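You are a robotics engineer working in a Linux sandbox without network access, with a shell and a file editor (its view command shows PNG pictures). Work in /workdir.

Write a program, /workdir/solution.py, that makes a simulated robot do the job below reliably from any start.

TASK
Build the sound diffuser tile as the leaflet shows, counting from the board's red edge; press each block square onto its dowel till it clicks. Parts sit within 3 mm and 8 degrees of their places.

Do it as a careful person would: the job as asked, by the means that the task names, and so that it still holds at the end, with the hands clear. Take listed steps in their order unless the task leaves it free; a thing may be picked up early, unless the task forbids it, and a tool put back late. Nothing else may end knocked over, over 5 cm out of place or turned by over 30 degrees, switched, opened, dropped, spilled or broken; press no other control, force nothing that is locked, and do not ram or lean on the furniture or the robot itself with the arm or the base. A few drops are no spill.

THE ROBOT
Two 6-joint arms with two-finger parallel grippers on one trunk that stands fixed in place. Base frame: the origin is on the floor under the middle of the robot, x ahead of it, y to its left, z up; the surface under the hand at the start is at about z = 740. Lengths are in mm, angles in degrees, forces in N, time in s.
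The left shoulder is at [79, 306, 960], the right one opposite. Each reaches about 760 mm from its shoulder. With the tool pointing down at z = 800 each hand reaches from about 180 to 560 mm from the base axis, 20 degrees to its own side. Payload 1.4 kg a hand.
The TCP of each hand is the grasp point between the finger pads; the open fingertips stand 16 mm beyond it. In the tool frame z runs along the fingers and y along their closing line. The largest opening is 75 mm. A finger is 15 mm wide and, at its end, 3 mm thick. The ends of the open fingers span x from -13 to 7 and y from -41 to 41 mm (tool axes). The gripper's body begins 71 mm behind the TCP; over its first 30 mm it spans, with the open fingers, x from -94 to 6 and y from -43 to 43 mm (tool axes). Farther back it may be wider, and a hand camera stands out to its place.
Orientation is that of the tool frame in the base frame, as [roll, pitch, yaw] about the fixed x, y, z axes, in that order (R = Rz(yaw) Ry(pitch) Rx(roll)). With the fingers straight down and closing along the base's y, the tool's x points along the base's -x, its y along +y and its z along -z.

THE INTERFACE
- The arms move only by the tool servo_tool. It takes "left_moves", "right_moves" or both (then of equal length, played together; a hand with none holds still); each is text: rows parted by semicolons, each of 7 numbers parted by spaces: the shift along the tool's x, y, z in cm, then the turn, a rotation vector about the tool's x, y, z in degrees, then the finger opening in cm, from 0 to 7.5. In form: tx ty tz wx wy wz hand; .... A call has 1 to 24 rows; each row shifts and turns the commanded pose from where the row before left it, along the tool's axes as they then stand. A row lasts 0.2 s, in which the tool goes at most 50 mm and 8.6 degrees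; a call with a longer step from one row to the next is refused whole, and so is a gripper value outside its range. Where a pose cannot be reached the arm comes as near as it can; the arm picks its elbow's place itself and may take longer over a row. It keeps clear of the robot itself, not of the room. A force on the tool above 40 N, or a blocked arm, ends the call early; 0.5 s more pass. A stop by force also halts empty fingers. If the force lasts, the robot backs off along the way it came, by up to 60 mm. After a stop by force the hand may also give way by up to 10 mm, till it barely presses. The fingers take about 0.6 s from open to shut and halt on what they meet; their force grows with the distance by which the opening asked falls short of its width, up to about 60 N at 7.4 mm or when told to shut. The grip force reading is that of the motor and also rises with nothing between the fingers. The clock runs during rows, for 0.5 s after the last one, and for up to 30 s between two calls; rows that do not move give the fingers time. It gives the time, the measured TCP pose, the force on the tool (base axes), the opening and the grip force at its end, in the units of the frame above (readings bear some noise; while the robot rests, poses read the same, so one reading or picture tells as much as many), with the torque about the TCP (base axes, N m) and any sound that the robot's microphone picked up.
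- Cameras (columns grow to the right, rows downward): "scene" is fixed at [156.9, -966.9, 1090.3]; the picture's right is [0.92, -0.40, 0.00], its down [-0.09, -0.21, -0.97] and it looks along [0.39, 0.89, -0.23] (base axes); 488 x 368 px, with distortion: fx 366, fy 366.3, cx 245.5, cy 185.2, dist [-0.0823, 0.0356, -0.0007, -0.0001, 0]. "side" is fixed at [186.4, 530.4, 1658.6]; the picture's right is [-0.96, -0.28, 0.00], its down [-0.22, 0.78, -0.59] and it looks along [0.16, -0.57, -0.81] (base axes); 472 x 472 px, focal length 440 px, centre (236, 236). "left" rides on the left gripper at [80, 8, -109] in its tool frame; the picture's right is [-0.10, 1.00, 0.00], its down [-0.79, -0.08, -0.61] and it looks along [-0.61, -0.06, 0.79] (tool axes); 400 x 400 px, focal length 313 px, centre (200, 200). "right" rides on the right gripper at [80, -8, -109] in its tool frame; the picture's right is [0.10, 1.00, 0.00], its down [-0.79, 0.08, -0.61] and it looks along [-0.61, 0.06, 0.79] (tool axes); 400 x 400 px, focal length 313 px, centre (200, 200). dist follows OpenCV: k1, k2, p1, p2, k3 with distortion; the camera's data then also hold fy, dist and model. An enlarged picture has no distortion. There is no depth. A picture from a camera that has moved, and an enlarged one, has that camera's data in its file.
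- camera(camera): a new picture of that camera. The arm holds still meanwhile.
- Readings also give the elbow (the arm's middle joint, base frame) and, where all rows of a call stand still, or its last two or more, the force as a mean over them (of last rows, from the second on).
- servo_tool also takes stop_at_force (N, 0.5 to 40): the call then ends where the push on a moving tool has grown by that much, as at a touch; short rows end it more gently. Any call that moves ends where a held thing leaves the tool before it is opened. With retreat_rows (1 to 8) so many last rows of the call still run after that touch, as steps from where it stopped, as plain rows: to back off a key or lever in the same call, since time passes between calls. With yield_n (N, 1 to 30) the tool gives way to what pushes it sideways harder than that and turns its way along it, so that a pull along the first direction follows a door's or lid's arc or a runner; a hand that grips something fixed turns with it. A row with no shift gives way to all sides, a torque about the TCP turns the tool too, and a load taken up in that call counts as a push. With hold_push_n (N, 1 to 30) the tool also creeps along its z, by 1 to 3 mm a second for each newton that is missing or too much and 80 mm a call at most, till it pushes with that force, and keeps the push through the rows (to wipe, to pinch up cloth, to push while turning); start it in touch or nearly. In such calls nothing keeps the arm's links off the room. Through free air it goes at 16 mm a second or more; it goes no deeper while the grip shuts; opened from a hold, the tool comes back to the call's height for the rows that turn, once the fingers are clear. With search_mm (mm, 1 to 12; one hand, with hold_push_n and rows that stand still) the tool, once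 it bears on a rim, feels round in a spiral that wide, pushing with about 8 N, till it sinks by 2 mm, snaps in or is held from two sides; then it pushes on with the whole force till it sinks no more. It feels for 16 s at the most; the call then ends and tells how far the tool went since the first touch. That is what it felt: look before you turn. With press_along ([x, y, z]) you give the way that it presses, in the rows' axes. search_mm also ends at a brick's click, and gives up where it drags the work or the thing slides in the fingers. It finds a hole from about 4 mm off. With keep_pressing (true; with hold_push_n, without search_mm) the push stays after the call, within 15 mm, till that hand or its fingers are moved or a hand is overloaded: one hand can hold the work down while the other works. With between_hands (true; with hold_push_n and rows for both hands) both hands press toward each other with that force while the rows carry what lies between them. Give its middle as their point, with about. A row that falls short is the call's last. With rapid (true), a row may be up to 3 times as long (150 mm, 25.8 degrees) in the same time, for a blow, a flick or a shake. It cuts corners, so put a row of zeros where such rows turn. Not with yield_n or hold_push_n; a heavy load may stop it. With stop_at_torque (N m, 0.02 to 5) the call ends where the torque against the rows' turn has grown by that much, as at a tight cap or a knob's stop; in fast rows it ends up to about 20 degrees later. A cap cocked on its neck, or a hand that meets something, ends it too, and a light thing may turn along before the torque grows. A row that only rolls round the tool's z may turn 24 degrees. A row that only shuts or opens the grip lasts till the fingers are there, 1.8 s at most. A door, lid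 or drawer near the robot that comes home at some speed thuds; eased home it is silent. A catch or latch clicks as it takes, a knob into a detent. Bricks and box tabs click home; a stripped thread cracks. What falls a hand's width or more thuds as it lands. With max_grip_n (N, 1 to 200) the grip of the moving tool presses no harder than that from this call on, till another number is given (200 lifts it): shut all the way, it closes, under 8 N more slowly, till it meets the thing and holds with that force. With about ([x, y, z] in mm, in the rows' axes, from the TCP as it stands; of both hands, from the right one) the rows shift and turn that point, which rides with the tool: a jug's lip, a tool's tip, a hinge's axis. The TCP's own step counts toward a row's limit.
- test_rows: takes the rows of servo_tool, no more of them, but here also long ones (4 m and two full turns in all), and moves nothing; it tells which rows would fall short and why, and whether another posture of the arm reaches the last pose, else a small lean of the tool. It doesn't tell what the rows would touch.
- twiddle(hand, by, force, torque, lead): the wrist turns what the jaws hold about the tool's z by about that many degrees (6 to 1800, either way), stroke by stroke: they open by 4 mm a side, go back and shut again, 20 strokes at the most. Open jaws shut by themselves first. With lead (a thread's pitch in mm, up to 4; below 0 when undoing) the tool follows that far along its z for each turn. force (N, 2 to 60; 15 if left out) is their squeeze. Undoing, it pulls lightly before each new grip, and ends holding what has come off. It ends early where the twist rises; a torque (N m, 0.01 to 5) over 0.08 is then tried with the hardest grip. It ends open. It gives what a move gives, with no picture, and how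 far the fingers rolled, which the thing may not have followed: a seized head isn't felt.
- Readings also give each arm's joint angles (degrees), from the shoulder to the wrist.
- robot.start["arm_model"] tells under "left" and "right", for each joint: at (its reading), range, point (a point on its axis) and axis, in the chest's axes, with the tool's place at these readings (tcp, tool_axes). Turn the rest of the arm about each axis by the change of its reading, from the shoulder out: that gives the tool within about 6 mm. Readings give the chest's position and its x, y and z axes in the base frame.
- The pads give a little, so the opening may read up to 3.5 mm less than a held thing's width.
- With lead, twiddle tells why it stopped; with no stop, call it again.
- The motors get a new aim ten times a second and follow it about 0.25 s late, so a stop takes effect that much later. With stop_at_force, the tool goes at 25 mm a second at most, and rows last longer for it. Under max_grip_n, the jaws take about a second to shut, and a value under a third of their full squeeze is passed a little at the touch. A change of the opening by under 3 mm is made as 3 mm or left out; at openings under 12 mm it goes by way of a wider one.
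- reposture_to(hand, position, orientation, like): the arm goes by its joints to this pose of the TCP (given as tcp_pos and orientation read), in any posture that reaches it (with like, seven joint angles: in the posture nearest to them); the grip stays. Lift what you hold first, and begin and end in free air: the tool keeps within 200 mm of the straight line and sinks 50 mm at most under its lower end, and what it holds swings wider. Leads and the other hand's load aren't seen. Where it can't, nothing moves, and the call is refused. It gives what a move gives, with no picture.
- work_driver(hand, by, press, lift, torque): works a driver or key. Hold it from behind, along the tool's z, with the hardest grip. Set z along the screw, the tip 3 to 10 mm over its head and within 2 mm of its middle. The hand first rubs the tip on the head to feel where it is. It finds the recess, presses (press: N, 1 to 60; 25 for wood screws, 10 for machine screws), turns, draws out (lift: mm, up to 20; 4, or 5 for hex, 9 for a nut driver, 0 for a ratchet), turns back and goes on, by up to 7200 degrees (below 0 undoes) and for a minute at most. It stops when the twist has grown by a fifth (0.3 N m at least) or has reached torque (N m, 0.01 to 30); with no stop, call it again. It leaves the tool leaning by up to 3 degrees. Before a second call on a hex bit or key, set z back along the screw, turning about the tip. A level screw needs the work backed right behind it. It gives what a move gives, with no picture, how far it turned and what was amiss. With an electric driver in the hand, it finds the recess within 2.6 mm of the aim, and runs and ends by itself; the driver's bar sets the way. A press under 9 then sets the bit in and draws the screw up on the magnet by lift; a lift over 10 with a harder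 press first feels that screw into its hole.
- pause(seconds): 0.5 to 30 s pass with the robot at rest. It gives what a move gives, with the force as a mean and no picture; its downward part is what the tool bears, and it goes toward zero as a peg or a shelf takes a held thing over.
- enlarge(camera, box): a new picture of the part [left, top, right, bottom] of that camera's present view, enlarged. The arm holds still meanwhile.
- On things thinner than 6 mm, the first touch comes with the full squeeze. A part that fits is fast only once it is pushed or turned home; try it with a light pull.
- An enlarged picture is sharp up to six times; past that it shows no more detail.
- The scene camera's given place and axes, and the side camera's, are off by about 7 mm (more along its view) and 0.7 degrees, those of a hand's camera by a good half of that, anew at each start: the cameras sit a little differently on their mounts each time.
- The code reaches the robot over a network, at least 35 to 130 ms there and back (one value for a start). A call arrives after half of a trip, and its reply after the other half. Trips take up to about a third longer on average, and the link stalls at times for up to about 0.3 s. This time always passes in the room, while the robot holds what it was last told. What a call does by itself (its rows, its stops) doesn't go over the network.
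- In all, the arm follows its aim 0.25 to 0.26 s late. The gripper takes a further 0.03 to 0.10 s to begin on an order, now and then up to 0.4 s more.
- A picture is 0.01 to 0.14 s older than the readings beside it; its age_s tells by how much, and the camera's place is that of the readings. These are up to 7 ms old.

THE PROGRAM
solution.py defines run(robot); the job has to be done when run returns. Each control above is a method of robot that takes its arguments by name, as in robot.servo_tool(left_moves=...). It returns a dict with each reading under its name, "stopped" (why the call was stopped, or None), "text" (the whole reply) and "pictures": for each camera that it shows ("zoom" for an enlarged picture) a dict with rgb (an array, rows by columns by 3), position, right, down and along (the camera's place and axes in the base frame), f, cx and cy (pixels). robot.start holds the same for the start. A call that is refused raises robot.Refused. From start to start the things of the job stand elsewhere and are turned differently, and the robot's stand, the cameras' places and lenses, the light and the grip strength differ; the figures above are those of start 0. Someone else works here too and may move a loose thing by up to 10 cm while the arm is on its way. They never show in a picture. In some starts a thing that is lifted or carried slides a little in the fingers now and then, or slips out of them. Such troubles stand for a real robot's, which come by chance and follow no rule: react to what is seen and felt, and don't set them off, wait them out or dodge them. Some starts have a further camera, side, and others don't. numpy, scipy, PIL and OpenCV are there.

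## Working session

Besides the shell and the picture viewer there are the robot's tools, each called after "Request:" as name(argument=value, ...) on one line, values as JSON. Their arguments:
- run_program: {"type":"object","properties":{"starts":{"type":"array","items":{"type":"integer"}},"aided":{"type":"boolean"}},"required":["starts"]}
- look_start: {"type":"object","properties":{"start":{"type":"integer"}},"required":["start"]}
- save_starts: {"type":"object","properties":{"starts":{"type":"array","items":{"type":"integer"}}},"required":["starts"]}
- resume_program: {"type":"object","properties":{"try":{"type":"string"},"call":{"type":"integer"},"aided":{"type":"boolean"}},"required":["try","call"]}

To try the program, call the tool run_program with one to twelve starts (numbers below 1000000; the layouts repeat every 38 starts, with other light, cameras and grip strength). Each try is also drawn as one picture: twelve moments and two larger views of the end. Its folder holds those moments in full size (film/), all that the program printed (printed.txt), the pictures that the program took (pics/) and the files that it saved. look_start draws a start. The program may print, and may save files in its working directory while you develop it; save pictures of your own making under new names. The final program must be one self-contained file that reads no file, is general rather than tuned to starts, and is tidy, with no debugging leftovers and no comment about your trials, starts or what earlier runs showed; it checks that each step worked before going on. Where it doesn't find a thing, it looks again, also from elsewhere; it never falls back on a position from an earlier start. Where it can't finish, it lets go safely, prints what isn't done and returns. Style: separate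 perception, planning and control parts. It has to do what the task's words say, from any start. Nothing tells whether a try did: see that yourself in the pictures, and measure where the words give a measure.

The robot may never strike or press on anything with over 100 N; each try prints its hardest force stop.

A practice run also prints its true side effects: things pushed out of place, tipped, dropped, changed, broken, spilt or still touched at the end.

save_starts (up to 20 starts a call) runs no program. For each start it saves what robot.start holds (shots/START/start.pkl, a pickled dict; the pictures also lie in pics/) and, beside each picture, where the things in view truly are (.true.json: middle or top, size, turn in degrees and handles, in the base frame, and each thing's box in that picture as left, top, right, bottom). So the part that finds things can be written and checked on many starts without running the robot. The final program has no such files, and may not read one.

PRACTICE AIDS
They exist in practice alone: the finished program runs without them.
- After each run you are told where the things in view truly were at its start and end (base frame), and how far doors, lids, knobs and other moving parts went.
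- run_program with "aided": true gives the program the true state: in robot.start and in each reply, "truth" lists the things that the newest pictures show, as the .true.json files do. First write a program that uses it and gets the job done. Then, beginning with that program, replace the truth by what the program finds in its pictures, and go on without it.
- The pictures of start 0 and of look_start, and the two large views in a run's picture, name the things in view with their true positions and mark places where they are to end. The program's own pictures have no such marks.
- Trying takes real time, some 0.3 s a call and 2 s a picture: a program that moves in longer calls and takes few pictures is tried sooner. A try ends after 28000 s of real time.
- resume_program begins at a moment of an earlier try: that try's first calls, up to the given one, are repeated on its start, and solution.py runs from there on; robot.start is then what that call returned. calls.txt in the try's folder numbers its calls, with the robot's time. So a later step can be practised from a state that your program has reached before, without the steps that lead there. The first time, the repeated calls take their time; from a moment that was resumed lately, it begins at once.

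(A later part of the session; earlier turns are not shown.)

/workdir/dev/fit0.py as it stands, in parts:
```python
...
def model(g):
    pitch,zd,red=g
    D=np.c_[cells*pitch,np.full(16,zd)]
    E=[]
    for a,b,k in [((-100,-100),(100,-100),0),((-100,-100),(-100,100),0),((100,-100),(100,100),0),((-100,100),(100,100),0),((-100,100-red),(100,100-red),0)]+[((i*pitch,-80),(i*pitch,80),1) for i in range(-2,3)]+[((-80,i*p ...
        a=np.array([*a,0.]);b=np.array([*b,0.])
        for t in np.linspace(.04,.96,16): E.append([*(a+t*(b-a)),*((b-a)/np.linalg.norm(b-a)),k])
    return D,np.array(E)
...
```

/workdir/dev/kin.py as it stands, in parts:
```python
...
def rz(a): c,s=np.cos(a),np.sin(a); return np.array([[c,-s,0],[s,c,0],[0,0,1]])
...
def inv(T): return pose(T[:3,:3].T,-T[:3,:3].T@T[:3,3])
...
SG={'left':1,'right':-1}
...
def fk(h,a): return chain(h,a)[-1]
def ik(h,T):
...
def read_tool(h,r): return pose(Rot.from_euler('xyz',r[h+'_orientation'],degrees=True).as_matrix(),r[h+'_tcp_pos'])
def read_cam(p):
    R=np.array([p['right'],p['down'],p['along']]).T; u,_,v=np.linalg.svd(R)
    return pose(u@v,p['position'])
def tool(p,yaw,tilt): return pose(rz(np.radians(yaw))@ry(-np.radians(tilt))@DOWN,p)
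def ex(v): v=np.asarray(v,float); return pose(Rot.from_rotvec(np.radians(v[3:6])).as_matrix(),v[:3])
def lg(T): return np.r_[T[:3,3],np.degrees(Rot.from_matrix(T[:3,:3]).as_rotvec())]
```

```bash
cd /workdir && cat > dev/leaf.py <<'E'
import sys,pickle,cv2; sys.path.insert(0,'dev')
from kin import *
from scipy.optimize import minimize
np.set_printoptions(precision=2,suppress=True,linewidth=200)
O=pickle.load(open('dev/cal0.pkl','rb'))
ims=[]
for s in (0,6,23):
    L=[o for o in O if o['s']==s]; B=L[0]['truth'][0]['centre']
    for h in SG:
        m=np.max([o['rgb'].max(2) for o in L if o['h']==h],0)>95; m[330:]=0; m[230:,:60]=0;m[230:,340:]=0
        m=cv2.erode(m.astype(np.uint8),np.ones((9,9)))
        for o in L:
            if o['h']==h:
                l=np.log(o['rgb']+8.); o['F']=np.dstack([l[...,0]-l[...,1],l[...,1]-l[...,2],m]).astype(np.float32)
    def warp(v,key,res=2):
        yaw,lean=np.radians(v[1:]); U=rz(yaw)@[0,-1,0]; V=rz(yaw)@[np.sin(lean),0,np.cos(lean)]; P=np.array([B[0]+v[0],B[1],740])-240*U+320*V
        out=[]
        for o in L:
            C=inv(o['C']); H=np.array([[312.6,0,199.5],[0,312.6,199.5],[0,0,1]])@np.c_[C[:3,:3]@U*res,-C[:3,:3]@V*res,C[:3,:3]@P+C[:3,3]]
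            out.append(cv2.warpPerspective(o[key],H,(int(480/res),int(340/res)),flags=cv2.INTER_LINEAR|cv2.WARP_INVERSE_MAP))
        return np.array(out)
    def cost(v):
        W=warp(v,'F')[:,50:155,50:190]; m=W[...,2:]>.99; n=m.sum(0); mu=(W[...,:2]*m).sum(0)/np.maximum(n,1)
        return (abs(W[...,:2]-mu)*m).sum()/np.maximum(n-1,0).sum()
    v=min(([x,0,l] for x in range(100,160,8) for l in (25,32,40)),key=cost)
    r=minimize(cost,v,method='Nelder-Mead',options=dict(initial_simplex=np.r_[[v],v+np.diag([4,3,3])],xatol=.05)); print(s,r.x)
    W=warp(r.x,'rgb',.75).astype(float); m=warp(r.x,'F',.75)[...,2]>.99; W[~m]=np.nan
    im=np.nan_to_num(np.nanmedian(W,0)).astype(np.uint8)[...,::-1].copy()
    ims.append(im)
cv2.imwrite('view/a.png',np.hstack(ims))
E
python3 dev/leaf.py 2>/dev/null
```

```text
0 [146.85   0.19  30.23]
6 [128.64   1.37  30.02]
23 [125.76   1.11  30.19]
```

View /workdir/view/a.png

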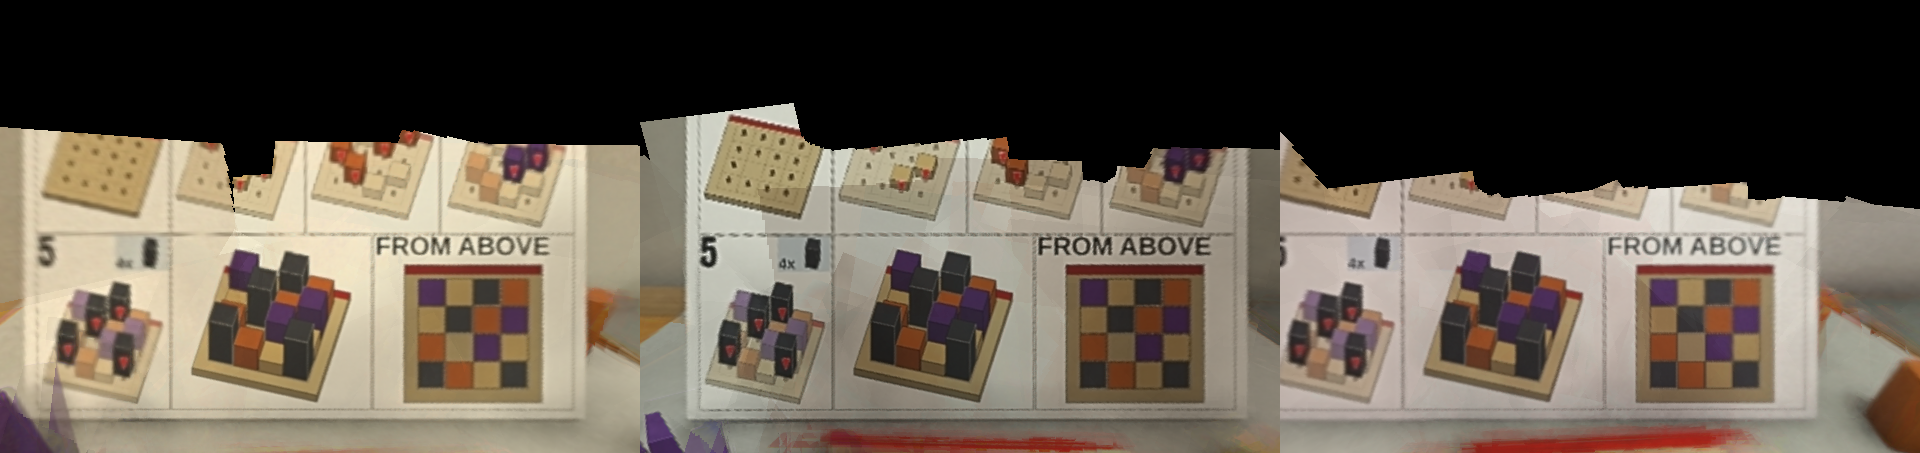

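```bash
cd /workdir && cat > dev/plat.py <<'E'
import sys,pickle,cv2; sys.path.insert(0,'dev')
from kin import *
ims=[]
lo,hi=np.array([-90,-450,822]),np.array([160,450,892])
for s in (0,1,5,7):
    p=pickle.load(open(f'shots/{s}/start.pkl','rb'))['pictures']['side']; C=read_cam(p); im=(255*(p['rgb'][...,::-1]/255)**.6).astype(np.uint8).copy()
    V=np.array([[x,y,z] for x in(lo[0],hi[0]) for y in(lo[1],hi[1]) for z in (lo[2],hi[2])]); q=(V-C[:3,3])@C[:3,:3]; uv=(q[:,:2]/q[:,2:]*p['f']+236).astype(int)
    for i in range(8):
        for j in (1,2,4):
            if not i&j: cv2.line(im,tuple(map(int,uv[i])),tuple(map(int,uv[i|j])),(0,255,0))
    ims.append(im)
top=np.hstack(ims)
O=pickle.load(open('dev/cal0.pkl','rb'))
D=pickle.load(open('runs/008_start0/log.pkl','rb'))['log']
a=[o for o in O if o['s']==0 and o['h']=='right']
f=lambda x:cv2.resize((255*(x[...,::-1]/255)**.5).astype(np.uint8)[130:],None,fx=2.36,fy=2.36,interpolation=cv2.INTER_CUBIC)
bot=np.hstack([f(np.mean([o['rgb'] for o in a],0)),f(np.mean([e['pic']['rgb'] for e in D if e['r']['right_grip_width']<40],0))])
cv2.imwrite('view/a.png',np.vstack([top,bot]))
E
python3 dev/plat.py
```

```text
(no output)
```

View /workdir/view/a.png

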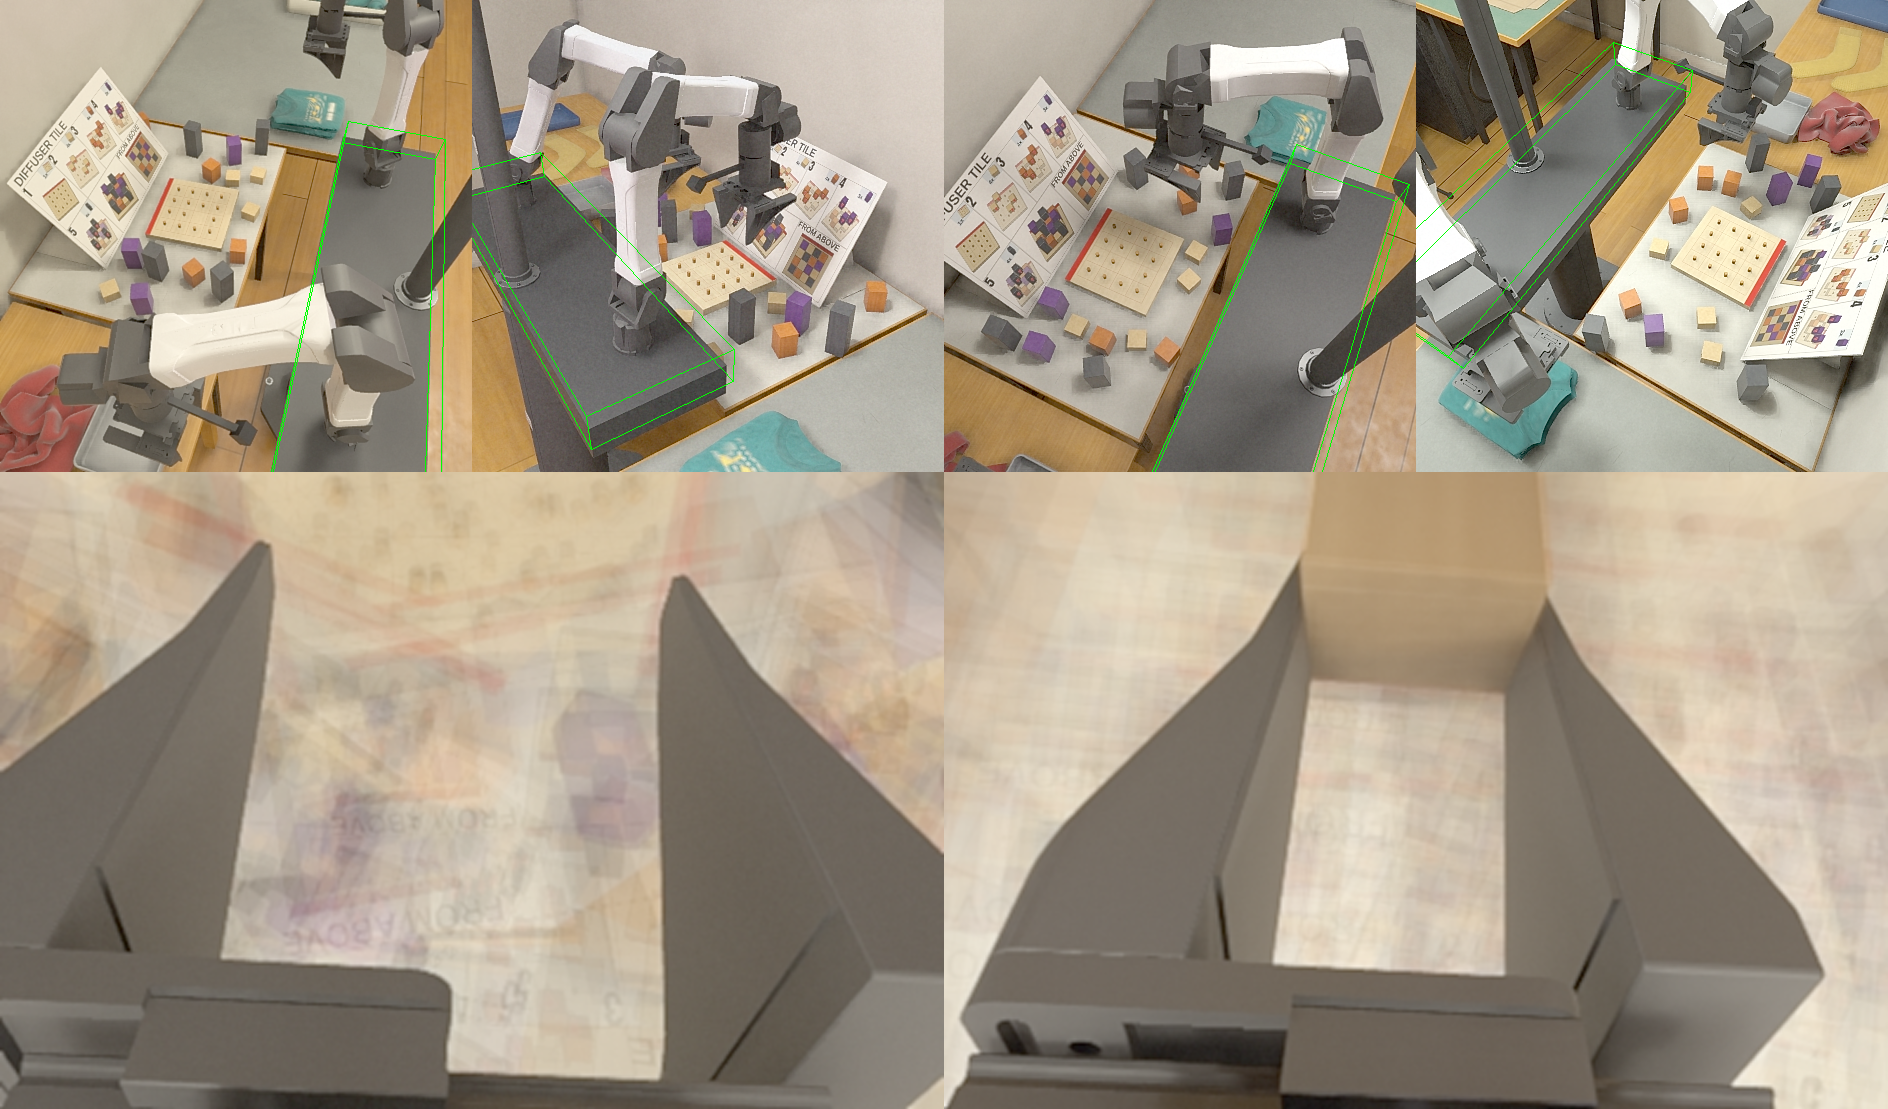

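```bash
cd /workdir && cat > dev/fing.py <<'E'
import sys,pickle,cv2; sys.path.insert(0,'dev')
from kin import *
np.set_printoptions(precision=1,suppress=True,linewidth=200)
def tri(obs):
    A=np.zeros((3,3));b=np.zeros(3)
    for s,u,v in obs:
        p=pickle.load(open(f'shots/{s}/start.pkl','rb'))['pictures']['side']; C=read_cam(p); d=C[:3,:3]@[(u-236)/p['f'],(v-236)/p['f'],1]; d/=np.linalg.norm(d); M=np.eye(3)-np.outer(d,d);A+=M;b+=M@C[:3,3]
    return np.linalg.solve(A,b)
print(tri([(1,254,363),(0,340,145),(5,349,168)]),tri([(1,118,415),(0,435,153),(5,467,203)]))
Xs={}
for h in SG:
    v=[]
    for s in range(38):
        d=pickle.load(open(f'shots/{s}/start.pkl','rb')); v.append(lg(inv(read_tool(h,d))@read_cam(d['pictures'][h])))
    print(h,np.mean(v,0).round(2).tolist(),np.std(v,0).round(2).tolist()); Xs[h]=ex(np.mean(v,0))
O=pickle.load(open('dev/cal0.pkl','rb'))
o=[o for o in O if o['s']==0 and o['h']=='right'][0]
X=ex([-1.3,1.01,5.71,0.12,-0.58,-0.03])@inv(o['T'])@o['Cr']
def ray(u,v): return X[:3,:3]@[((u%944)/2.36-200)/312.6,((v-472)/2.36+130-200)/312.6,1]
for n,u,v in [('tip',258,541),('tip',269,543),('tip',674,577),('tip',686,577),('kink',183,630),('kink',748,668),('kink',1253,637),('kink',1583,662),('k2',1062,828),('k3',1035,865),('k3',1797,908),('b',995,950),('b',1824,972),('bi',1643,963),('bi',872,972),('bi',1185,958),('rail',452,990),('rail',1400,970),('body',550,1077)]:
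    d=ray(u,v); print(n,X[:3,3]+d*(6.5-X[0,3])/d[0])
for sg,a,b,c,e in ((-1,(273,595),(222,958),(1310,680),(1273,963)),(1,(661,620),(662,1075),(1505,692),(1505,975))):
    n=np.cross(ray(*c),ray(*e)); o2=X[:3,3]+[0,sg*18.9,0]
    for p in (a,b):
        d=ray(*p); print('inner',X[:3,3]+d*((o2-X[:3,3])@n)/(d@n))
E
python3 dev/fing.py
```

```text
[ 159.9 -423.4  838.4] [ -87.1 -426.1  866.4]
left [80.13, 7.89, -109.45, -28.44, -31.39, 91.77] [0.6, 0.56, 0.15, 0.06, 0.07, 0.06]
right [80.07, -7.82, -108.94, -30.57, -27.74, 81.11] [0.53, 0.56, 0.17, 0.06, 0.06, 0.06]
tip [  6.5 -39.8  13.6]
tip [  6.5 -37.8  13.2]
tip [ 6.5 37.6 13.3]
tip [ 6.5 40.  13.7]
kink [  6.5 -45.  -13.6]
kink [  6.5  44.3 -12.2]
kink [  6.5 -25.9 -12.9]
kink [  6.5  26.3 -12.8]
k2 [  6.5 -41.1 -50.2]
k3 [  6.5 -42.1 -55.2]
k3 [  6.5  44.1 -54.9]
b [  6.5 -42.1 -64.9]
b [  6.5  44.  -62.5]
bi [  6.5  24.  -62.6]
bi [  6.5  43.  -62.5]
bi [  6.5 -23.6 -64.7]
rail [  6.5  -2.3 -66.8]
rail [  6.5  -1.9 -64.8]
body [  6.5   7.  -74.4]
inner [ -1.6 -36.6   8.4]
inner [-50.2 -39.6 -35.3]
inner [ 0.5 35.5  7.5]
inner [-64.4  41.8 -45.7]
```

```bash
cd /workdir && cat > solution.py <<'E'
import sys,pickle,time; sys.path.insert(0,'/workdir/dev')
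from kin import *
def run(robot):
    out=[]; rng=np.random.default_rng(1)
    for h in SG: robot.reposture_to(hand=h,position=[230,450*SG[h],1000],orientation=[180,0,180])
    for h,s in SG.items():
      for T in (tool((380,s*120,900),0,10),tool((540,s*330,930),0,35)):
        r=robot.reposture_to(hand=h,position=list(T[:3,3]),orientation=list(Rot.from_matrix(T[:3,:3]).as_euler('xyz',degrees=True)))
        a0=ik(h,T); cmd=a0
        for mode in ['plain','d1','d2','d3','d4']*4:
            a=a0+np.radians(rng.normal(0,.7,6)); base=np.radians([.6,.8,.8,1.5,1.5,1.5])
            k={'plain':[0,0,0],'d1':[1,-.85,.7,-.55,.4,-.25,.1,0],'d2':[2,-1.7,1.4,-1.1,.8,-.5,.2,0],'d3':[.9,.9,-.7,-.7,.5,.5,-.35,-.35,.2,.2,0],'d4':[1.2,-1,.6,-.3,0]}[mode]
            rows=[]
            for x in k:
                n=a+base*x*[1,-1,1,1,1,1]; rows.append(lg(inv(fk(h,cmd))@fk(h,n))); cmd=n
            prev=ik(h,read_tool(h,r))
            r=robot.servo_tool(**{h+'_moves':';'.join(' '.join('%.4f'%x for x in [*v[:3]/10,*v[3:],7.5]) for v in rows)},rapid=mode=='d2')
            out.append((h,mode,T[0,3],np.degrees(a-prev),np.degrees(ik(h,read_tool(h,r))-a),r['stopped']))
      robot.reposture_to(hand=h,position=[230,450*SG[h],1000],orientation=[180,0,180])
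    pickle.dump(out,open('log.pkl','wb'))
E
```

```text
(no output)
```

Request:
run_program(starts=[0,9,19], aided=true)

```text
start 0: the program ran to its end; ended at 174 s after 88 calls; force stops 0; side effects: none; picture: runs/009_start0/film.png
truly, at the start (base frame, mm): dowel board middle [497.0, -151.0, 756.0], turned -87.0 degrees; purple block middle [517.0, 137.0, 780.0], turned 21.0 degrees; beige block middle [607.0, 126.0, 755.0], turned -48.0 degrees; grey block middle [385.0, -440.0, 792.0], turned 100.0 degrees; orange block middle [763.0, -428.0, 767.0], turned -39.0 degrees; beige block middle [367.0, -326.0, 755.0], turned -92.0 degrees; grey block middle [355.0, 53.0, 792.0], turned 56.0 degrees; orange block middle [348.0, -54.0, 767.0], turned 100.0 degrees; purple block middle [453.0, -378.0, 780.0], turned -151.0 degrees; orange block middle [432.0, 34.0, 767.0], turned -122.0 degrees; purple block middle [586.0, 30.0, 780.0], turned 105.0 degrees; beige block middle [353.0, -192.0, 755.0], turned 79.0 degrees; grey block middle [575.0, -377.0, 792.0], turned -7.0 degrees; orange block middle [495.0, -297.0, 767.0], turned -114.0 degrees; beige block middle [432.0, -296.0, 755.0], turned 102.0 degrees; grey block middle [520.0, 44.0, 792.0], turned 172.0 degrees
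truly, at the end (base frame, mm): dowel board middle [497.0, -151.0, 756.0], turned -87.0 degrees; purple block middle [517.0, 137.0, 780.0], turned 21.0 degrees; beige block middle [607.0, 126.0, 755.0], turned -48.0 degrees; grey block middle [385.0, -440.0, 792.0], turned 100.0 degrees; orange block middle [763.0, -428.0, 767.0], turned -39.0 degrees; beige block middle [367.0, -326.0, 755.0], turned -92.0 degrees; grey block middle [355.0, 53.0, 792.0], turned 56.0 degrees; orange block middle [348.0, -54.0, 767.0], turned 100.0 degrees; purple block middle [453.0, -378.0, 780.0], turned -151.0 degrees; orange block middle [432.0, 34.0, 767.0], turned -122.0 degrees; purple block middle [586.0, 30.0, 780.0], turned 105.0 degrees; beige block middle [353.0, -192.0, 755.0], turned 79.0 degrees; grey block middle [575.0, -377.0, 792.0], turned -7.0 degrees; orange block middle [495.0, -297.0, 767.0], turned -114.0 degrees; beige block middle [432.0, -296.0, 755.0], turned 102.0 degrees; grey block middle [520.0, 44.0, 792.0], turned 172.0 degrees

start 9: the program ran to its end; ended at 171 s after 88 calls; force stops 0; side effects: none; picture: runs/009_start9/film.png
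truly, at the start (base frame, mm): dowel board middle [510.0, -122.0, 756.0], turned -88.0 degrees; purple block middle [525.0, 128.0, 780.0], turned -110.0 degrees; beige block middle [352.0, 48.0, 755.0], turned 105.0 degrees; grey block middle [509.0, -403.0, 792.0], turned -162.0 degrees; orange block middle [393.0, -407.0, 767.0], turned -125.0 degrees; beige block middle [501.0, -324.0, 755.0], turned -161.0 degrees; grey block middle [410.0, 106.0, 792.0], turned 2.0 degrees; orange block middle [428.0, 166.0, 767.0], turned -13.0 degrees; purple block middle [433.0, -283.0, 780.0], turned -52.0 degrees; orange block middle [364.0, -80.0, 767.0], turned 155.0 degrees; purple block middle [578.0, 58.0, 780.0], turned 87.0 degrees; beige block middle [363.0, -252.0, 755.0], turned 63.0 degrees; grey block middle [581.0, -415.0, 792.0], turned 26.0 degrees; orange block middle [576.0, -338.0, 767.0], turned -44.0 degrees; beige block middle [501.0, 48.0, 755.0], turned 121.0 degrees; grey block middle [622.0, 138.0, 792.0], turned -150.0 degrees
truly, at the end (base frame, mm): dowel board middle [510.0, -122.0, 756.0], turned -88.0 degrees; purple block middle [525.0, 128.0, 780.0], turned -110.0 degrees; beige block middle [352.0, 48.0, 755.0], turned 105.0 degrees; grey block middle [509.0, -403.0, 792.0], turned -162.0 degrees; orange block middle [393.0, -407.0, 767.0], turned -125.0 degrees; beige block middle [501.0, -324.0, 755.0], turned -161.0 degrees; grey block middle [410.0, 106.0, 792.0], turned 2.0 degrees; orange block middle [428.0, 166.0, 767.0], turned -13.0 degrees; purple block middle [433.0, -283.0, 780.0], turned -52.0 degrees; orange block middle [364.0, -80.0, 767.0], turned 155.0 degrees; purple block middle [578.0, 58.0, 780.0], turned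 87.0 degrees; beige block middle [363.0, -252.0, 755.0], turned 63.0 degrees; grey block middle [581.0, -415.0, 792.0], turned 26.0 degrees; orange block middle [576.0, -338.0, 767.0], turned -44.0 degrees; beige block middle [501.0, 48.0, 755.0], turned 121.0 degrees; grey block middle [622.0, 138.0, 792.0], turned -150.0 degrees

start 19: the program ran to its end; ended at 169 s after 88 calls; force stops 0; side effects: none; picture: runs/009_start19/film.png
truly, at the start (base frame, mm): dowel board middle [515.0, -120.0, 756.0], turned -82.0 degrees; purple block middle [454.0, 116.0, 780.0], turned -62.0 degrees; beige block middle [359.0, 45.0, 755.0], turned 58.0 degrees; grey block middle [436.0, -292.0, 792.0], turned 100.0 degrees; orange block middle [364.0, -160.0, 767.0], turned 10.0 degrees; beige block middle [513.0, -272.0, 755.0], turned -85.0 degrees; grey block middle [530.0, 114.0, 792.0], turned -113.0 degrees; orange block middle [544.0, 44.0, 767.0], turned 106.0 degrees; purple block middle [610.0, -381.0, 780.0], turned -15.0 degrees; orange block middle [442.0, 182.0, 767.0], turned -68.0 degrees; purple block middle [360.0, 161.0, 780.0], turned 105.0 degrees; beige block middle [378.0, -355.0, 755.0], turned 23.0 degrees; grey block middle [590.0, -311.0, 792.0], turned -28.0 degrees; orange block middle [446.0, -355.0, 767.0], turned -154.0 degrees; beige block middle [601.0, 201.0, 755.0], turned -31.0 degrees; grey block middle [357.0, -44.0, 792.0], turned -109.0 degrees
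truly, at the end (base frame, mm): dowel board middle [515.0, -120.0, 756.0], turned -82.0 degrees; purple block middle [454.0, 116.0, 780.0], turned -62.0 degrees; beige block middle [359.0, 45.0, 755.0], turned 58.0 degrees; grey block middle [436.0, -292.0, 792.0], turned 100.0 degrees; orange block middle [364.0, -160.0, 767.0], turned 10.0 degrees; beige block middle [513.0, -272.0, 755.0], turned -85.0 degrees; grey block middle [530.0, 114.0, 792.0], turned -113.0 degrees; orange block middle [544.0, 44.0, 767.0], turned 106.0 degrees; purple block middle [610.0, -381.0, 780.0], turned -15.0 degrees; orange block middle [442.0, 182.0, 767.0], turned -68.0 degrees; purple block middle [360.0, 161.0, 780.0], turned 105.0 degrees; beige block middle [378.0, -355.0, 755.0], turned 23.0 degrees; grey block middle [590.0, -311.0, 792.0], turned -28.0 degrees; orange block middle [446.0, -355.0, 767.0], turned -154.0 degrees; beige block middle [601.0, 201.0, 755.0], turned -31.0 degrees; grey block middle [357.0, -44.0, 792.0], turned -109.0 degrees
```

```bash
cd /workdir && python3 - <<'E'
import pickle,numpy as np
np.set_printoptions(precision=2,suppress=True,linewidth=200)
for s in (0,9,19):
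    L=pickle.load(open(f'runs/009_start{s}/log.pkl','rb'))
    print(s,set(l[5] for l in L))
    bias={}
    for h in ('left','right'):
        for x in (380,540):
            bias[h,x]=np.mean([l[4] for l in L if l[0]==h and l[2]==x and l[1]!='plain'],0)
        print(' bias',h,bias[h,380],bias[h,540])
    for m in ('plain','d1','d2','d3','d4'):
        G=[np.array([l[4] for l in L if l[1]==m and (l[0],l[2])==k]) for k in bias]
        print('  ',m,'sd',np.sqrt(np.mean([g.var(0,ddof=1) for g in G],0)),'mean',np.mean(G,(0,1)))
E
```

```text
0 {None}
 bias left [-0.1   0.02  0.12  0.02  0.02  0.1 ] [-0.05  0.1   0.04 -0.12  0.07  0.01]
 bias right [-0.03  0.09 -0.06  0.09 -0.    0.03] [ 0.01  0.16 -0.17  0.13 -0.02 -0.01]
   plain sd [0.16 0.37 0.3  0.36 0.26 0.25] mean [-0.12  0.06  0.    0.05 -0.03  0.09]
   d1 sd [0.12 0.19 0.28 0.18 0.1  0.11] mean [ 0.    0.02  0.08 -0.05  0.01 -0.  ]
   d2 sd [0.13 0.28 0.38 0.23 0.14 0.13] mean [-0.02  0.12 -0.06  0.1   0.01  0.07]
   d3 sd [0.12 0.15 0.24 0.23 0.12 0.13] mean [-0.06  0.14 -0.08  0.1   0.04  0.07]
   d4 sd [0.15 0.15 0.23 0.23 0.11 0.11] mean [-0.09  0.08 -0.   -0.04  0.   -0.01]
9 {None}
 bias left [-0.05  0.02  0.    0.09  0.01  0.06] [-0.05 -0.03  0.08  0.02  0.04  0.01]
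 bias right [ 0.    0.12 -0.07  0.12 -0.01  0.02] [-0.    0.15 -0.07  0.08  0.    0.04]
   plain sd [0.14 0.31 0.34 0.34 0.23 0.23] mean [-0.04 -0.06  0.11  0.   -0.12  0.04]
   d1 sd [0.07 0.14 0.22 0.19 0.09 0.11] mean [ 0.01  0.03  0.09  0.02 -0.04  0.07]
   d2 sd [0.11 0.16 0.13 0.22 0.12 0.11] mean [-0.06  0.17 -0.11  0.09  0.03 -0.01]
   d3 sd [0.09 0.1  0.27 0.17 0.15 0.08] mean [-0.02  0.04 -0.03  0.18  0.07  0.06]
   d4 sd [0.13 0.19 0.22 0.15 0.07 0.13] mean [-0.02  0.02 -0.01  0.02 -0.02  0.01]
19 {None}
 bias left [-0.06 -0.06  0.04  0.09  0.05  0.09] [-0.05  0.05  0.1  -0.1   0.05  0.01]
 bias right [ 0.02  0.1  -0.04  0.13 -0.03  0.01] [-0.06  0.12 -0.09  0.01  0.04  0.08]
   plain sd [0.11 0.28 0.35 0.29 0.26 0.2 ] mean [-0.03  0.04  0.09  0.05 -0.06  0.06]
   d1 sd [0.07 0.12 0.25 0.13 0.14 0.06] mean [-0.04  0.03 -0.01  0.07  0.03  0.07]
   d2 sd [0.14 0.26 0.28 0.26 0.12 0.13] mean [-0.06  0.11 -0.03  0.05  0.03  0.02]
   d3 sd [0.11 0.18 0.23 0.22 0.11 0.12] mean [-0.05  0.04  0.    0.07  0.08  0.08]
   d4 sd [0.12 0.22 0.26 0.27 0.16 0.13] mean [ 0.01  0.03  0.05 -0.07 -0.03  0.01]
```

```bash
mkdir -p /workdir/src && cd /workdir && cat > src/0_base.py <<'E'
"""Build the sound diffuser tile: read the leaflet, then press every block onto its dowel.

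The parts, in order: geometry, robot model, perception, planning, control, the job.
Lengths are in mm, angles in radians unless a name or a comment says degrees.
"""
import itertools
from collections import Counter, namedtuple

import cv2
import numpy as np
from scipy.spatial.transform import Rotation

TABLE_Z = 740.0
BLOCK_WIDTH = 38.0
BLOCK_HEIGHTS = {"beige": 30.0, "orange": 55.0, "purple": 80.0, "grey": 105.0}  # leaflet's order
BOARD_SIZE = (200.0, 200.0, 20.0)  # the red edge lies at the board's +y
RED_WIDTH = 13.4
PITCH = 40.0
DOWEL_RADIUS, DOWEL_HEIGHT = 4.0, 12.0
CELLS = list(itertools.product(range(4), range(4)))  # (row from the red edge, column)
LEAFLET_SIZE = (420.0, 297.0, 4.0)
LEAFLET_LEAN = np.radians(30.0)
PLAN_MIDDLE, PLAN_SCALE = (127.5, -85.5), 0.52  # the leaflet's view "from above"


# ======================================================================================
# Geometry
# ======================================================================================

def rot_x(angle):
    c, s = np.cos(angle), np.sin(angle)
    return np.array([[1.0, 0, 0], [0, c, -s], [0, s, c]])


def rot_y(angle):
    c, s = np.cos(angle), np.sin(angle)
    return np.array([[c, 0, s], [0, 1.0, 0], [-s, 0, c]])


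def rot_z(angle):
    c, s = np.cos(angle), np.sin(angle)
    return np.array([[c, -s, 0], [s, c, 0], [0, 0, 1.0]])


def make_pose(position=(0, 0, 0), rotation=None):
    pose = np.eye(4)
    pose[:3, 3] = position
    if rotation is not None:
        pose[:3, :3] = rotation
    return pose


def inverse(pose):
    back = pose[:3, :3].T
    return make_pose(-back @ pose[:3, 3], back)


def from_step(step):
    """The pose given by a shift and a rotation vector."""
    return make_pose(step[:3], cv2.Rodrigues(np.array(step[3:6], float))[0])


def to_step(pose):
    return np.r_[pose[:3, 3], Rotation.from_matrix(pose[:3, :3]).as_rotvec()]


def shifted(pose, shift):
    return make_pose(pose[:3, 3] + shift, pose[:3, :3])


def raised(pose, height):
    return shifted(pose, (0, 0, height))


def transform(pose, points):
    return np.asarray(points, float) @ pose[:3, :3].T + pose[:3, 3]


def adjoint(pose):
    """Carries a small motion given in the pose's own axes over to the base frame."""
    result = np.zeros((6, 6))
    result[:3, :3] = result[3:, 3:] = pose[:3, :3]
    result[:3, 3:] = np.cross(pose[:3, 3], pose[:3, :3].T).T
    return result


def unit(vectors):
    return vectors / np.maximum(np.linalg.norm(vectors, axis=-1, keepdims=True), 1e-9)


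def spread(mm, degrees):
    """Standard deviations of a pose, each given as one number or per axis."""
    return np.r_[np.broadcast_to(mm, 3), np.radians(np.broadcast_to(degrees, 3))]


def box_corners(size):
    return np.array(list(itertools.product((-0.5, 0.5), repeat=3))) * size


def cell_point(cell, height=0.0):
    """The middle of a cell, so high over the board's top, in the board's axes."""
    row, column = cell
    return np.array([(column - 1.5) * PITCH, (1.5 - row) * PITCH, BOARD_SIZE[2] / 2 + height])


# ======================================================================================
# Robot model
# ======================================================================================

SIDES = {"left": 1.0, "right": -1.0}
TOOL_DOWN = np.diag([-1.0, 1.0, -1.0])
# Joint angles count from the posture with the upper arm upright and the tool straight down.
JOINT_LOW = np.radians([-148, -88, -88, -178, -88, -118])
JOINT_HIGH = np.radians([148, 118, 85, -2, 88, 118])
JOINT_STIFFNESS = np.array([80.0, 80.0, 80.0, 10.0, 10.0, 10.0]) * 1000  # N mm per radian
UPPER_ARM, FOREARM, WRIST_DROP = 264.0, (245.0, 0.0, 60.0), 74.0
WRIST_IN_TOOL = np.array([-44.0, 0.0, -166.3])
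LEAST_BEND = np.radians(13.0)
FULL_OPENING = 75.0
FINGER_FRONT = 6.5
# A finger's cross sections in the tool frame: z, rear x, inner and outer y beyond the pad.
FINGER_SECTIONS = np.array([(16.0, -6.5, 0.0, 2.5), (-10.5, -28.0, 0.7, 7.3),
                            (-36.0, -54.0, 2.4, 17.9), (-52.0, -94.0, 4.0, 24.5),
                            (-72.0, -94.0, 4.0, 24.5)])


def finger_corners(sign, opening, section):
    z, rear, inner, outer = section
    return np.array([(x, sign * (opening / 2 + y), z) for x, y in
                     ((FINGER_FRONT, inner), (FINGER_FRONT, outer), (rear, outer), (rear, inner))])


def tool_rotation(yaw, tilt):
    """Fingers leaning by tilt toward the direction yaw; the closing line stays level."""
    return rot_z(yaw) @ rot_y(-tilt) @ TOOL_DOWN


def read_tool_pose(reply, side):
    rotation = Rotation.from_euler("xyz", reply[side + "_orientation"], degrees=True)
    return make_pose(reply[side + "_tcp_pos"], rotation.as_matrix())


def read_camera_pose(picture):
    u, _, v = np.linalg.svd(np.array([picture["right"], picture["down"], picture["along"]]).T)
    return make_pose(picture["position"], u @ v)


class ArmModel:
    """An arm's kinematics, and the errors between its readings and where it truly is.

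    The errors are joint offsets, the place of the arm's foot, the camera's seat on the
    tool and the play of the joints, six numbers each. The scene's filter estimates them.
    """
    OFFSETS, FOOT, SEAT, PLAY = (slice(i, i + 6) for i in range(0, 24, 6))
    PRIOR = np.r_[np.radians([0.7, 0.8, 0.8, 3, 3, 3]), spread([12, 6, 4], 0.7), spread(4.5, 0.35),
                  np.radians([0.06, 0.08, 0.1, 0.17, 0.17, 0.13])]

    def __init__(self, side, start):
        self.side, self.sign = side, SIDES[side]
        self.foot = make_pose((60.0, 300.0 * self.sign, round(start["chest position"][2])))
        self.mount = (inverse(read_tool_pose(start, side))
                      @ read_camera_pose(start["pictures"][side]))
        self.errors = np.zeros(24)
        self.neutral = None

    def links(self, joints):
        """The frames of the six joints and of the tool."""
        steps = (((0, 0, 0), rot_z(joints[0])), ((20, 0, 0), rot_y(joints[1])),
                 ((0, 0, UPPER_ARM), rot_y(joints[2])), (FOREARM, rot_y(joints[3])),
                 ((0, 0, -WRIST_DROP), rot_x(joints[4])), ((0, 0, 0), rot_z(joints[5])),
                 (WRIST_IN_TOOL, TOOL_DOWN))
        frames = [self.foot]
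        for position, rotation in steps:
            frames.append(frames[-1] @ make_pose(position, rotation))
        return frames[1:]

    def solve(self, pose):
        """The joint angles at which the readings give this pose, or the nearest ones."""
        wrist = transform(pose, WRIST_IN_TOOL) - self.foot[:3, 3]
        swing = np.arctan2(wrist[1], wrist[0])
        m = rot_z(-swing) @ pose[:3, :3] @ TOOL_DOWN
        pitch = np.arctan2(m[0, 2], m[2, 2])
        out = np.hypot(wrist[0], wrist[1]) - 20 + WRIST_DROP * np.sin(pitch)
        up = wrist[2] + WRIST_DROP * np.cos(pitch)
        fore = np.hypot(FOREARM[0], FOREARM[2])
        cosine = (out ** 2 + up ** 2 - UPPER_ARM ** 2 - fore ** 2) / (2 * UPPER_ARM * fore)
        bend = np.arccos(min(1.0, max(-1.0, cosine)))
        shoulder = np.arctan2(out, up) - np.arctan2(fore * np.sin(bend),
                                                    UPPER_ARM + fore * np.cos(bend))
        elbow = bend - np.arctan2(FOREARM[0], FOREARM[2])
        return np.array([swing, shoulder, elbow, pitch - shoulder - elbow,
                         np.arcsin(min(1.0, max(-1.0, -m[1, 2]))), np.arctan2(m[1, 0], m[1, 1])])

    @staticmethod
    def reserve(joints):
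        """How far the posture is from the joints' ends and from full stretch, in degrees."""
        stretch = joints[2] + np.arctan2(FOREARM[0], FOREARM[2]) - LEAST_BEND
        return np.degrees(min(np.min(joints - JOINT_LOW), np.min(JOINT_HIGH - joints), stretch))

    def _foot_error(self):
        return self.foot @ from_step(self.errors[self.FOOT]) @ inverse(self.foot)

    def true_links(self, joints):
        error = self._foot_error()
        return [error @ frame for frame in
                self.links(joints + self.errors[self.OFFSETS] + self.errors[self.PLAY])]

    def true_tool(self, joints):
        return self.true_links(joints)[-1]

    def true_mount(self):
        return from_step(self.errors[self.SEAT]) @ self.mount

    def joints_for(self, true_pose):
        """The joint readings at which the tool truly has this pose."""
        joints = self.solve(inverse(self._foot_error()) @ true_pose)
        return joints - self.errors[self.OFFSETS] - self.errors[self.PLAY]

    def joint_motions(self, joints):
        """Columns: the motion of the tool, in the base frame, per radian of each joint."""
        frames = self.true_links(joints)
        axes = np.array([frame[:3, axis] for frame, axis in zip(frames, (2, 1, 1, 1, 0, 2))])
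        return np.c_[np.cross([frame[:3, 3] for frame in frames[:6]], axes), axes].T

    def error_motions(self, joints):
        """How the tool and the camera move with each of the errors."""
        by_joint = self.joint_motions(joints)
        tool = np.c_[by_joint, adjoint(self.foot), np.zeros((6, 6)), by_joint]
        camera = tool.copy()
        camera[:, self.SEAT] = adjoint(self.true_tool(joints))
        return tool, camera

    def lead(self, joints, point, force):
        """How far the soft joints' aims must lead for the tool to exert a force at a point."""
        wrench = np.r_[force, np.cross(point, force)]
        return wrench @ self.joint_motions(joints) / JOINT_STIFFNESS


E
cat > src/1_view.py <<'E'
# ======================================================================================
# Perception
# ======================================================================================

COLOURS = ("beige", "orange", "purple", "grey", "red", "dowel", "pale")
BEIGE, ORANGE, PURPLE, GREY, RED, DOWEL, PALE = range(len(COLOURS))
OUTLINE, CREASE, THIN_LINE = range(3)

Marks = namedtuple("Marks", "point along outward colour form length")


def ramp(values, low, high):
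    return np.clip((values - low) / (high - low), 0.0, 1.0)


class View:
    """One picture of a hand camera, with its pixels sorted into the colours of the job."""

    def __init__(self, arm, picture, opening):
        self.arm, self.opening = arm, opening
        self.rgb = np.asarray(picture["rgb"], np.float32)
        self.size = np.array(self.rgb.shape[1::-1])
        self.focal = picture["f"]
        self.middle = np.array([picture["cx"], picture["cy"]]) - 0.5
        self.joints = arm.solve(read_camera_pose(picture) @ inverse(arm.mount))
        self.place()
        gripper = self._gripper_mask()
        margin = 2 * int(self.focal / 90) + 1
        self.free = cv2.dilate(gripper, np.ones((margin, margin), np.uint8)) == 0
        self.colours = self._sort_colours(gripper)

    def place(self):
        """Take the true poses of the tool and the camera from the arm's model."""
        self.tool = self.arm.true_tool(self.joints)
        self.camera = self.tool @ self.arm.true_mount()

    def to_camera(self, points):
        return (points - self.camera[:3, 3]) @ self.camera[:3, :3]

    def project(self, points):
        seen = self.to_camera(points)
        return seen[..., :2] / np.maximum(seen[..., 2:], 1.0) * self.focal + self.middle

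    def rays(self, pixels):
        slopes = (pixels - self.middle) / self.focal
        return np.c_[slopes, np.ones(len(pixels))] @ self.camera[:3, :3].T

    def inside(self, pixels, border=0):
        return np.all((pixels >= border) & (pixels <= self.size - 1 - border), axis=-1)

    def at(self, image, pixels):
        index = np.clip(np.rint(pixels), 0, self.size - 1).astype(int)
        return image[index[..., 1], index[..., 0]]

    def shows(self, pixels):
        return self.inside(pixels) & self.at(self.free, pixels)

    def flatten(self, image, origin, across, down, shape):
        """The image as it lies on a plane: pixel (i, j) is at origin + j across + i down."""
        lens = np.array([[self.focal, 0, self.middle[0]], [0, self.focal, self.middle[1]],
                         [0, 0, 1]])
        plane = np.array([across, down, origin - self.camera[:3, 3]], float).T
        warp = lens @ self.camera[:3, :3].T @ plane
        flat = cv2.warpPerspective(image.astype(np.float32), warp, (shape[1], shape[0]),
                                   flags=cv2.INTER_LINEAR | cv2.WARP_INVERSE_MAP)
        rows, columns = np.ogrid[:shape[0], :shape[1]]
        flat[warp[2, 0] * columns + warp[2, 1] * rows + warp[2, 2] < 10] = 0
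        return flat

    def _gripper_mask(self):
        pieces = [box_corners((101, 150, 40)) + (-44, 0, -81)]
        for sign in (-1, 1):
            sections = [finger_corners(sign, self.opening, s) for s in FINGER_SECTIONS]
            pieces += [np.r_[a, b] for a, b in zip(sections, sections[1:])]
        mask = np.zeros(self.rgb.shape[:2], np.uint8)
        for piece in pieces:
            pixels = np.rint(self.project(transform(self.tool, piece))).astype(np.int32)
            cv2.fillConvexPoly(mask, cv2.convexHull(pixels), 1)
        return mask

    def _white_balance(self, tint, light, gripper):
        """The camera's tint on colourless things: first the gripper's, then the table's."""
        if self.arm.neutral is None:
            core = cv2.erode(gripper, np.ones((31, 31), np.uint8)) > 0
            self.arm.neutral = np.median(tint[core], axis=0)
        bright = self.free & (light > 0.5 * np.percentile(light[self.free], 80))
        tints = tint[bright & (self.rgb.max(axis=2) < 250)][::5]
        neutral = self.arm.neutral
        for _ in range(4):
            near = tints[np.linalg.norm(tints - neutral, axis=1) < 0.1]
            if len(near) < 400:
                return self.arm.neutral
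            neutral = near.mean(axis=0)
        self.arm.neutral = 0.7 * self.arm.neutral + 0.3 * neutral
        return neutral

    def _sort_colours(self, gripper):
        smooth = cv2.GaussianBlur(self.rgb, (0, 0), 0.8)
        logs, light = np.log(smooth + 6), smooth.mean(axis=2)
        tint = logs[..., :2] - logs[..., 1:]
        tint = tint - self._white_balance(tint, light, gripper)
        reddish, yellowish = tint[..., 0], tint[..., 1]
        light = light / max(np.percentile(light[self.free], 85), 1.0)
        purple = ramp(0.5 * reddish - yellowish, 0.3, 0.5) * ramp(yellowish, -0.1, -0.25)
        red = ramp(reddish - 0.5 * yellowish, 0.55, 0.8) * (1 - purple)
        rest = 1 - purple - red
        deep = rest * ramp(yellowish + reddish, 0.7, 0.9)
        orange = deep * ramp(reddish - 0.3 * yellowish, 0.17, 0.27)
        beige = (rest - deep) * ramp(yellowish + 0.3 * reddish, 0.13, 0.23)
        grey = (rest - deep - beige) * ramp(light, 0.55, 0.4)
        pale = rest - deep - beige - grey
        return np.dstack([beige, orange, purple, grey, red, deep - orange, pale]).astype(np.float32)


def line_marks(view, start, end, outward, colour, form):
    """Evenly spaced points of a straight edge, to be looked for in the picture."""
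    pixels = np.clip(view.project(np.array([start, end])), -400, 800)
    count = int(np.clip(np.linalg.norm(pixels[1] - pixels[0]) / 7, 2, 36))
    shares = 0.04 + 0.92 * (np.arange(count)[:, None] + 0.5) / count
    return Marks(start + shares * (end - start), np.tile(unit(end - start), (count, 1)),
                 np.tile(outward, (count, 1)), np.full(count, colour), np.full(count, form),
                 np.full(count, 0.9 * np.linalg.norm(end - start) / count))


def join_marks(parts):
    return Marks(*(np.concatenate(field) for field in zip(*parts)))


class Body:
    """A box-shaped thing. Its pose is kept relative to its carrier: the board, a hand or none."""
    colour = PALE
    own_colours = ()

    def __init__(self, size, local):
        self.size, self.local = np.array(size, float), local
        self.carrier = None
        self.slot = None

    def pose(self, tool=None):
        if self.carrier is None:
            return self.local
        return (tool if isinstance(self.carrier, ArmModel) else self.carrier.local) @ self.local

    def box_marks(self, view, skip=()):
        """The box's edges that face the camera."""
        pose, half = self.pose(view.tool), self.size / 2
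        eye = transform(inverse(pose), view.camera[:3, 3])
        faces = [sign * axis for axis in np.eye(3) for sign in (-1, 1)]
        parts = []
        for first, second in itertools.combinations(faces, 2):
            if first @ second or tuple(first + second) in skip:
                continue
            middle, reach = (first + second) * half, (1 - abs(first + second)) * half
            sight = unit(eye - middle)
            low, high = sorted((first @ sight, second @ sight))
            if high > 0.03 and not 0 < low < 0.1:
                ends = transform(pose, [middle - reach, middle + reach])
                parts.append(line_marks(view, *ends, pose[:3, :3] @ unit(middle), self.colour,
                                        CREASE if low > 0 else OUTLINE))
        return parts

    def marks(self, view):
        return self.box_marks(view)


class Block(Body):
    """A block; its hole is in the face at -z."""

    def __init__(self, kind, local):
        super().__init__((BLOCK_WIDTH, BLOCK_WIDTH, BLOCK_HEIGHTS[kind]), local)
        self.kind, self.colour = kind, COLOURS.index(kind)
        self.own_colours = (self.colour,)
        self.cell = None

    def __repr__(self):
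        return f"{self.kind} block"


class Board(Body):
    colour = BEIGE
    own_colours = (BEIGE, RED, DOWEL)

    def __init__(self, local):
        super().__init__(BOARD_SIZE, local)
        self.dowels = list(CELLS)

    def seat(self, cell, kind):
        """The pose of a block that is home on the cell's dowel."""
        return self.local @ make_pose(cell_point(cell, BLOCK_HEIGHTS[kind] / 2))

    def marks(self, view):
        half, _, top = self.size / 2
        axes = self.local[:3, :3]

        def line(start, end, outward, colour, form):
            ends = transform(self.local, [(*start, top), (*end, top)])
            return line_marks(view, *ends, axes @ (*outward, 0), colour, form)

        parts = self.box_marks(view, skip=[(0, 1, 1)])
        for y, sign in ((half, 1), (half - RED_WIDTH, -1)):
            parts.append(line((-half, y), (half, y), (0, sign), RED, OUTLINE))
        for at in PITCH * np.arange(-2, 3):
            parts.append(line((at, -2 * PITCH), (at, 2 * PITCH), (1, 0), BEIGE, THIN_LINE))
            parts.append(line((-2 * PITCH, at), (2 * PITCH, at), (0, 1), BEIGE, THIN_LINE))
        turns = np.radians([0, 45, 90, 135, 180, 225, 270, 315])
        heights = DOWEL_HEIGHT * np.array([1, 1, 0.5, 0, 0, 0, 0.5, 1])
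        for cell in self.dowels:
            foot = transform(self.local, cell_point(cell))
            away = foot - view.camera[:3, 3]
            angles = np.arctan2(away[1], away[0]) + turns
            outward = np.c_[np.cos(angles), np.sin(angles), np.zeros(8)]
            parts.append(Marks(foot + DOWEL_RADIUS * outward + np.outer(heights, (0, 0, 1)),
                               outward[:, [1, 0, 2]] * (-1, 1, 0), outward, np.full(8, DOWEL),
                               np.full(8, OUTLINE), np.full(8, 2.0)))
        return parts


class Leaflet(Body):
    def __init__(self, local):
        super().__init__(LEAFLET_SIZE, local)

    def plan_points(self, points):
        """Where points (x, y) of the board are drawn in the leaflet's view from above."""
        flat = np.asarray(points)[:, :2] * PLAN_SCALE + PLAN_MIDDLE
        return transform(self.local, np.c_[flat, np.full(len(flat), self.size[2] / 2)])

    def marks(self, view):
        h = BOARD_SIZE[0] / 2
        r = h - RED_WIDTH
        edges = (((-h, h), (h, h), (0, 1), RED), ((-h, r), (h, r), (0, -1), RED),
                 ((-h, -h), (h, -h), (0, -1), BEIGE), ((-h, -h), (-h, r), (-1, 0), BEIGE),
                 ((h, -h), (h, r), (1, 0), BEIGE))
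        return [line_marks(view, *self.plan_points([start, end]),
                           self.local[:3, :2] @ outward, colour, OUTLINE)
                for start, end, outward, colour in edges]


def finger_marks(view):
    """The outline of the open fingers, which tells how the camera sits on the tool."""
    parts = []
    for sign in (-1, 1):
        tip, waist, hip, root = (finger_corners(sign, view.opening, s) for s in FINGER_SECTIONS[:4])
        edges = ((tip[1], waist[1], (0, sign, 0)), (waist[1], root[1], (0, sign, 0)),
                 (tip[3], waist[3], (0, -sign, 0)), (waist[3], hip[3], (0, -sign, 0)),
                 (tip[0], tip[1], (0, 0, 1)))
        parts += [line_marks(view, *transform(view.tool, [start, end]),
                             view.tool[:3, :3] @ outward, GREY, OUTLINE)
                  for start, end, outward in edges]
    return parts


def cast(view, bodies, pixels):
    """For each pixel, the index of the nearest body seen there (or -1) and its depth."""
    rays = view.rays(pixels)
    nearest, depth = np.full(len(pixels), -1), np.full(len(pixels), np.inf)
    for index, body in enumerate(bodies):
        pose = body.pose(view.tool)
        corners = view.project(transform(pose, box_corners(body.size)))
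        near = np.flatnonzero(np.all((pixels >= corners.min(axis=0))
                                     & (pixels <= corners.max(axis=0)), axis=1))
        eye = transform(inverse(pose), view.camera[:3, 3])
        way = rays[near] @ pose[:3, :3] + 1e-12
        a, b = (-body.size / 2 - eye) / way, (body.size / 2 - eye) / way
        enter, leave = np.minimum(a, b).max(axis=1), np.maximum(a, b).min(axis=1)
        hit = (enter < leave) & (enter > 0) & (enter < depth[near])
        nearest[near[hit]], depth[near[hit]] = index, enter[hit]
    return nearest, depth


def render(view, bodies, stride=2):
    """The picture's grid of body indices (-1 for none), at every stride-th pixel."""
    columns, rows = np.meshgrid(*(np.arange(0, n, stride) for n in view.size))
    nearest, _ = cast(view, bodies, np.c_[columns.ravel(), rows.ravel()].astype(float))
    return nearest.reshape(rows.shape)


class EdgeMatch:
    """The bodies' unhidden edge points, each paired with the edge found near it in a picture."""
    STEP, FLANK = 0.5, 2.0  # pixels

    def __init__(self, view, bodies, fitted, fingers):
        groups = [(bodies.index(body), body.marks(view)) for body in fitted]
        groups += [(-1, finger_marks(view))] if fingers else []
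        marks = join_marks([part for _, parts in groups for part in parts])
        owner = np.concatenate([np.full(len(part.point), index)
                                for index, parts in groups for part in parts])
        pixel = view.project(marks.point)
        along = view.project(marks.point + 0.1 * marks.along) - pixel
        normal = unit(along)[:, ::-1] * (1, -1)
        outward = view.project(marks.point + 0.1 * marks.outward) - pixel
        normal *= np.where(np.sum(normal * outward, axis=1) < 0, -1, 1)[:, None]
        half = np.minimum(5 * np.linalg.norm(along, axis=1) * marks.length, 4.0)
        along = unit(along) * half[:, None]
        depth = view.to_camera(marks.point)[:, 2]
        keep = view.inside(pixel, 5) & (depth > 25)
        for probe in (along, -along, -2.5 * normal, 2.5 * normal):
            other, other_depth = cast(view, bodies, pixel + probe)
            keep &= (owner < 0) | (view.at(view.free, pixel + probe)
                                   & ((other == owner) | (other_depth > depth - 3)))
        behind = np.array([body.colour for body in bodies] + [-1])[other]
        self.contrast = ((marks.form == OUTLINE) & (behind != marks.colour))[keep]
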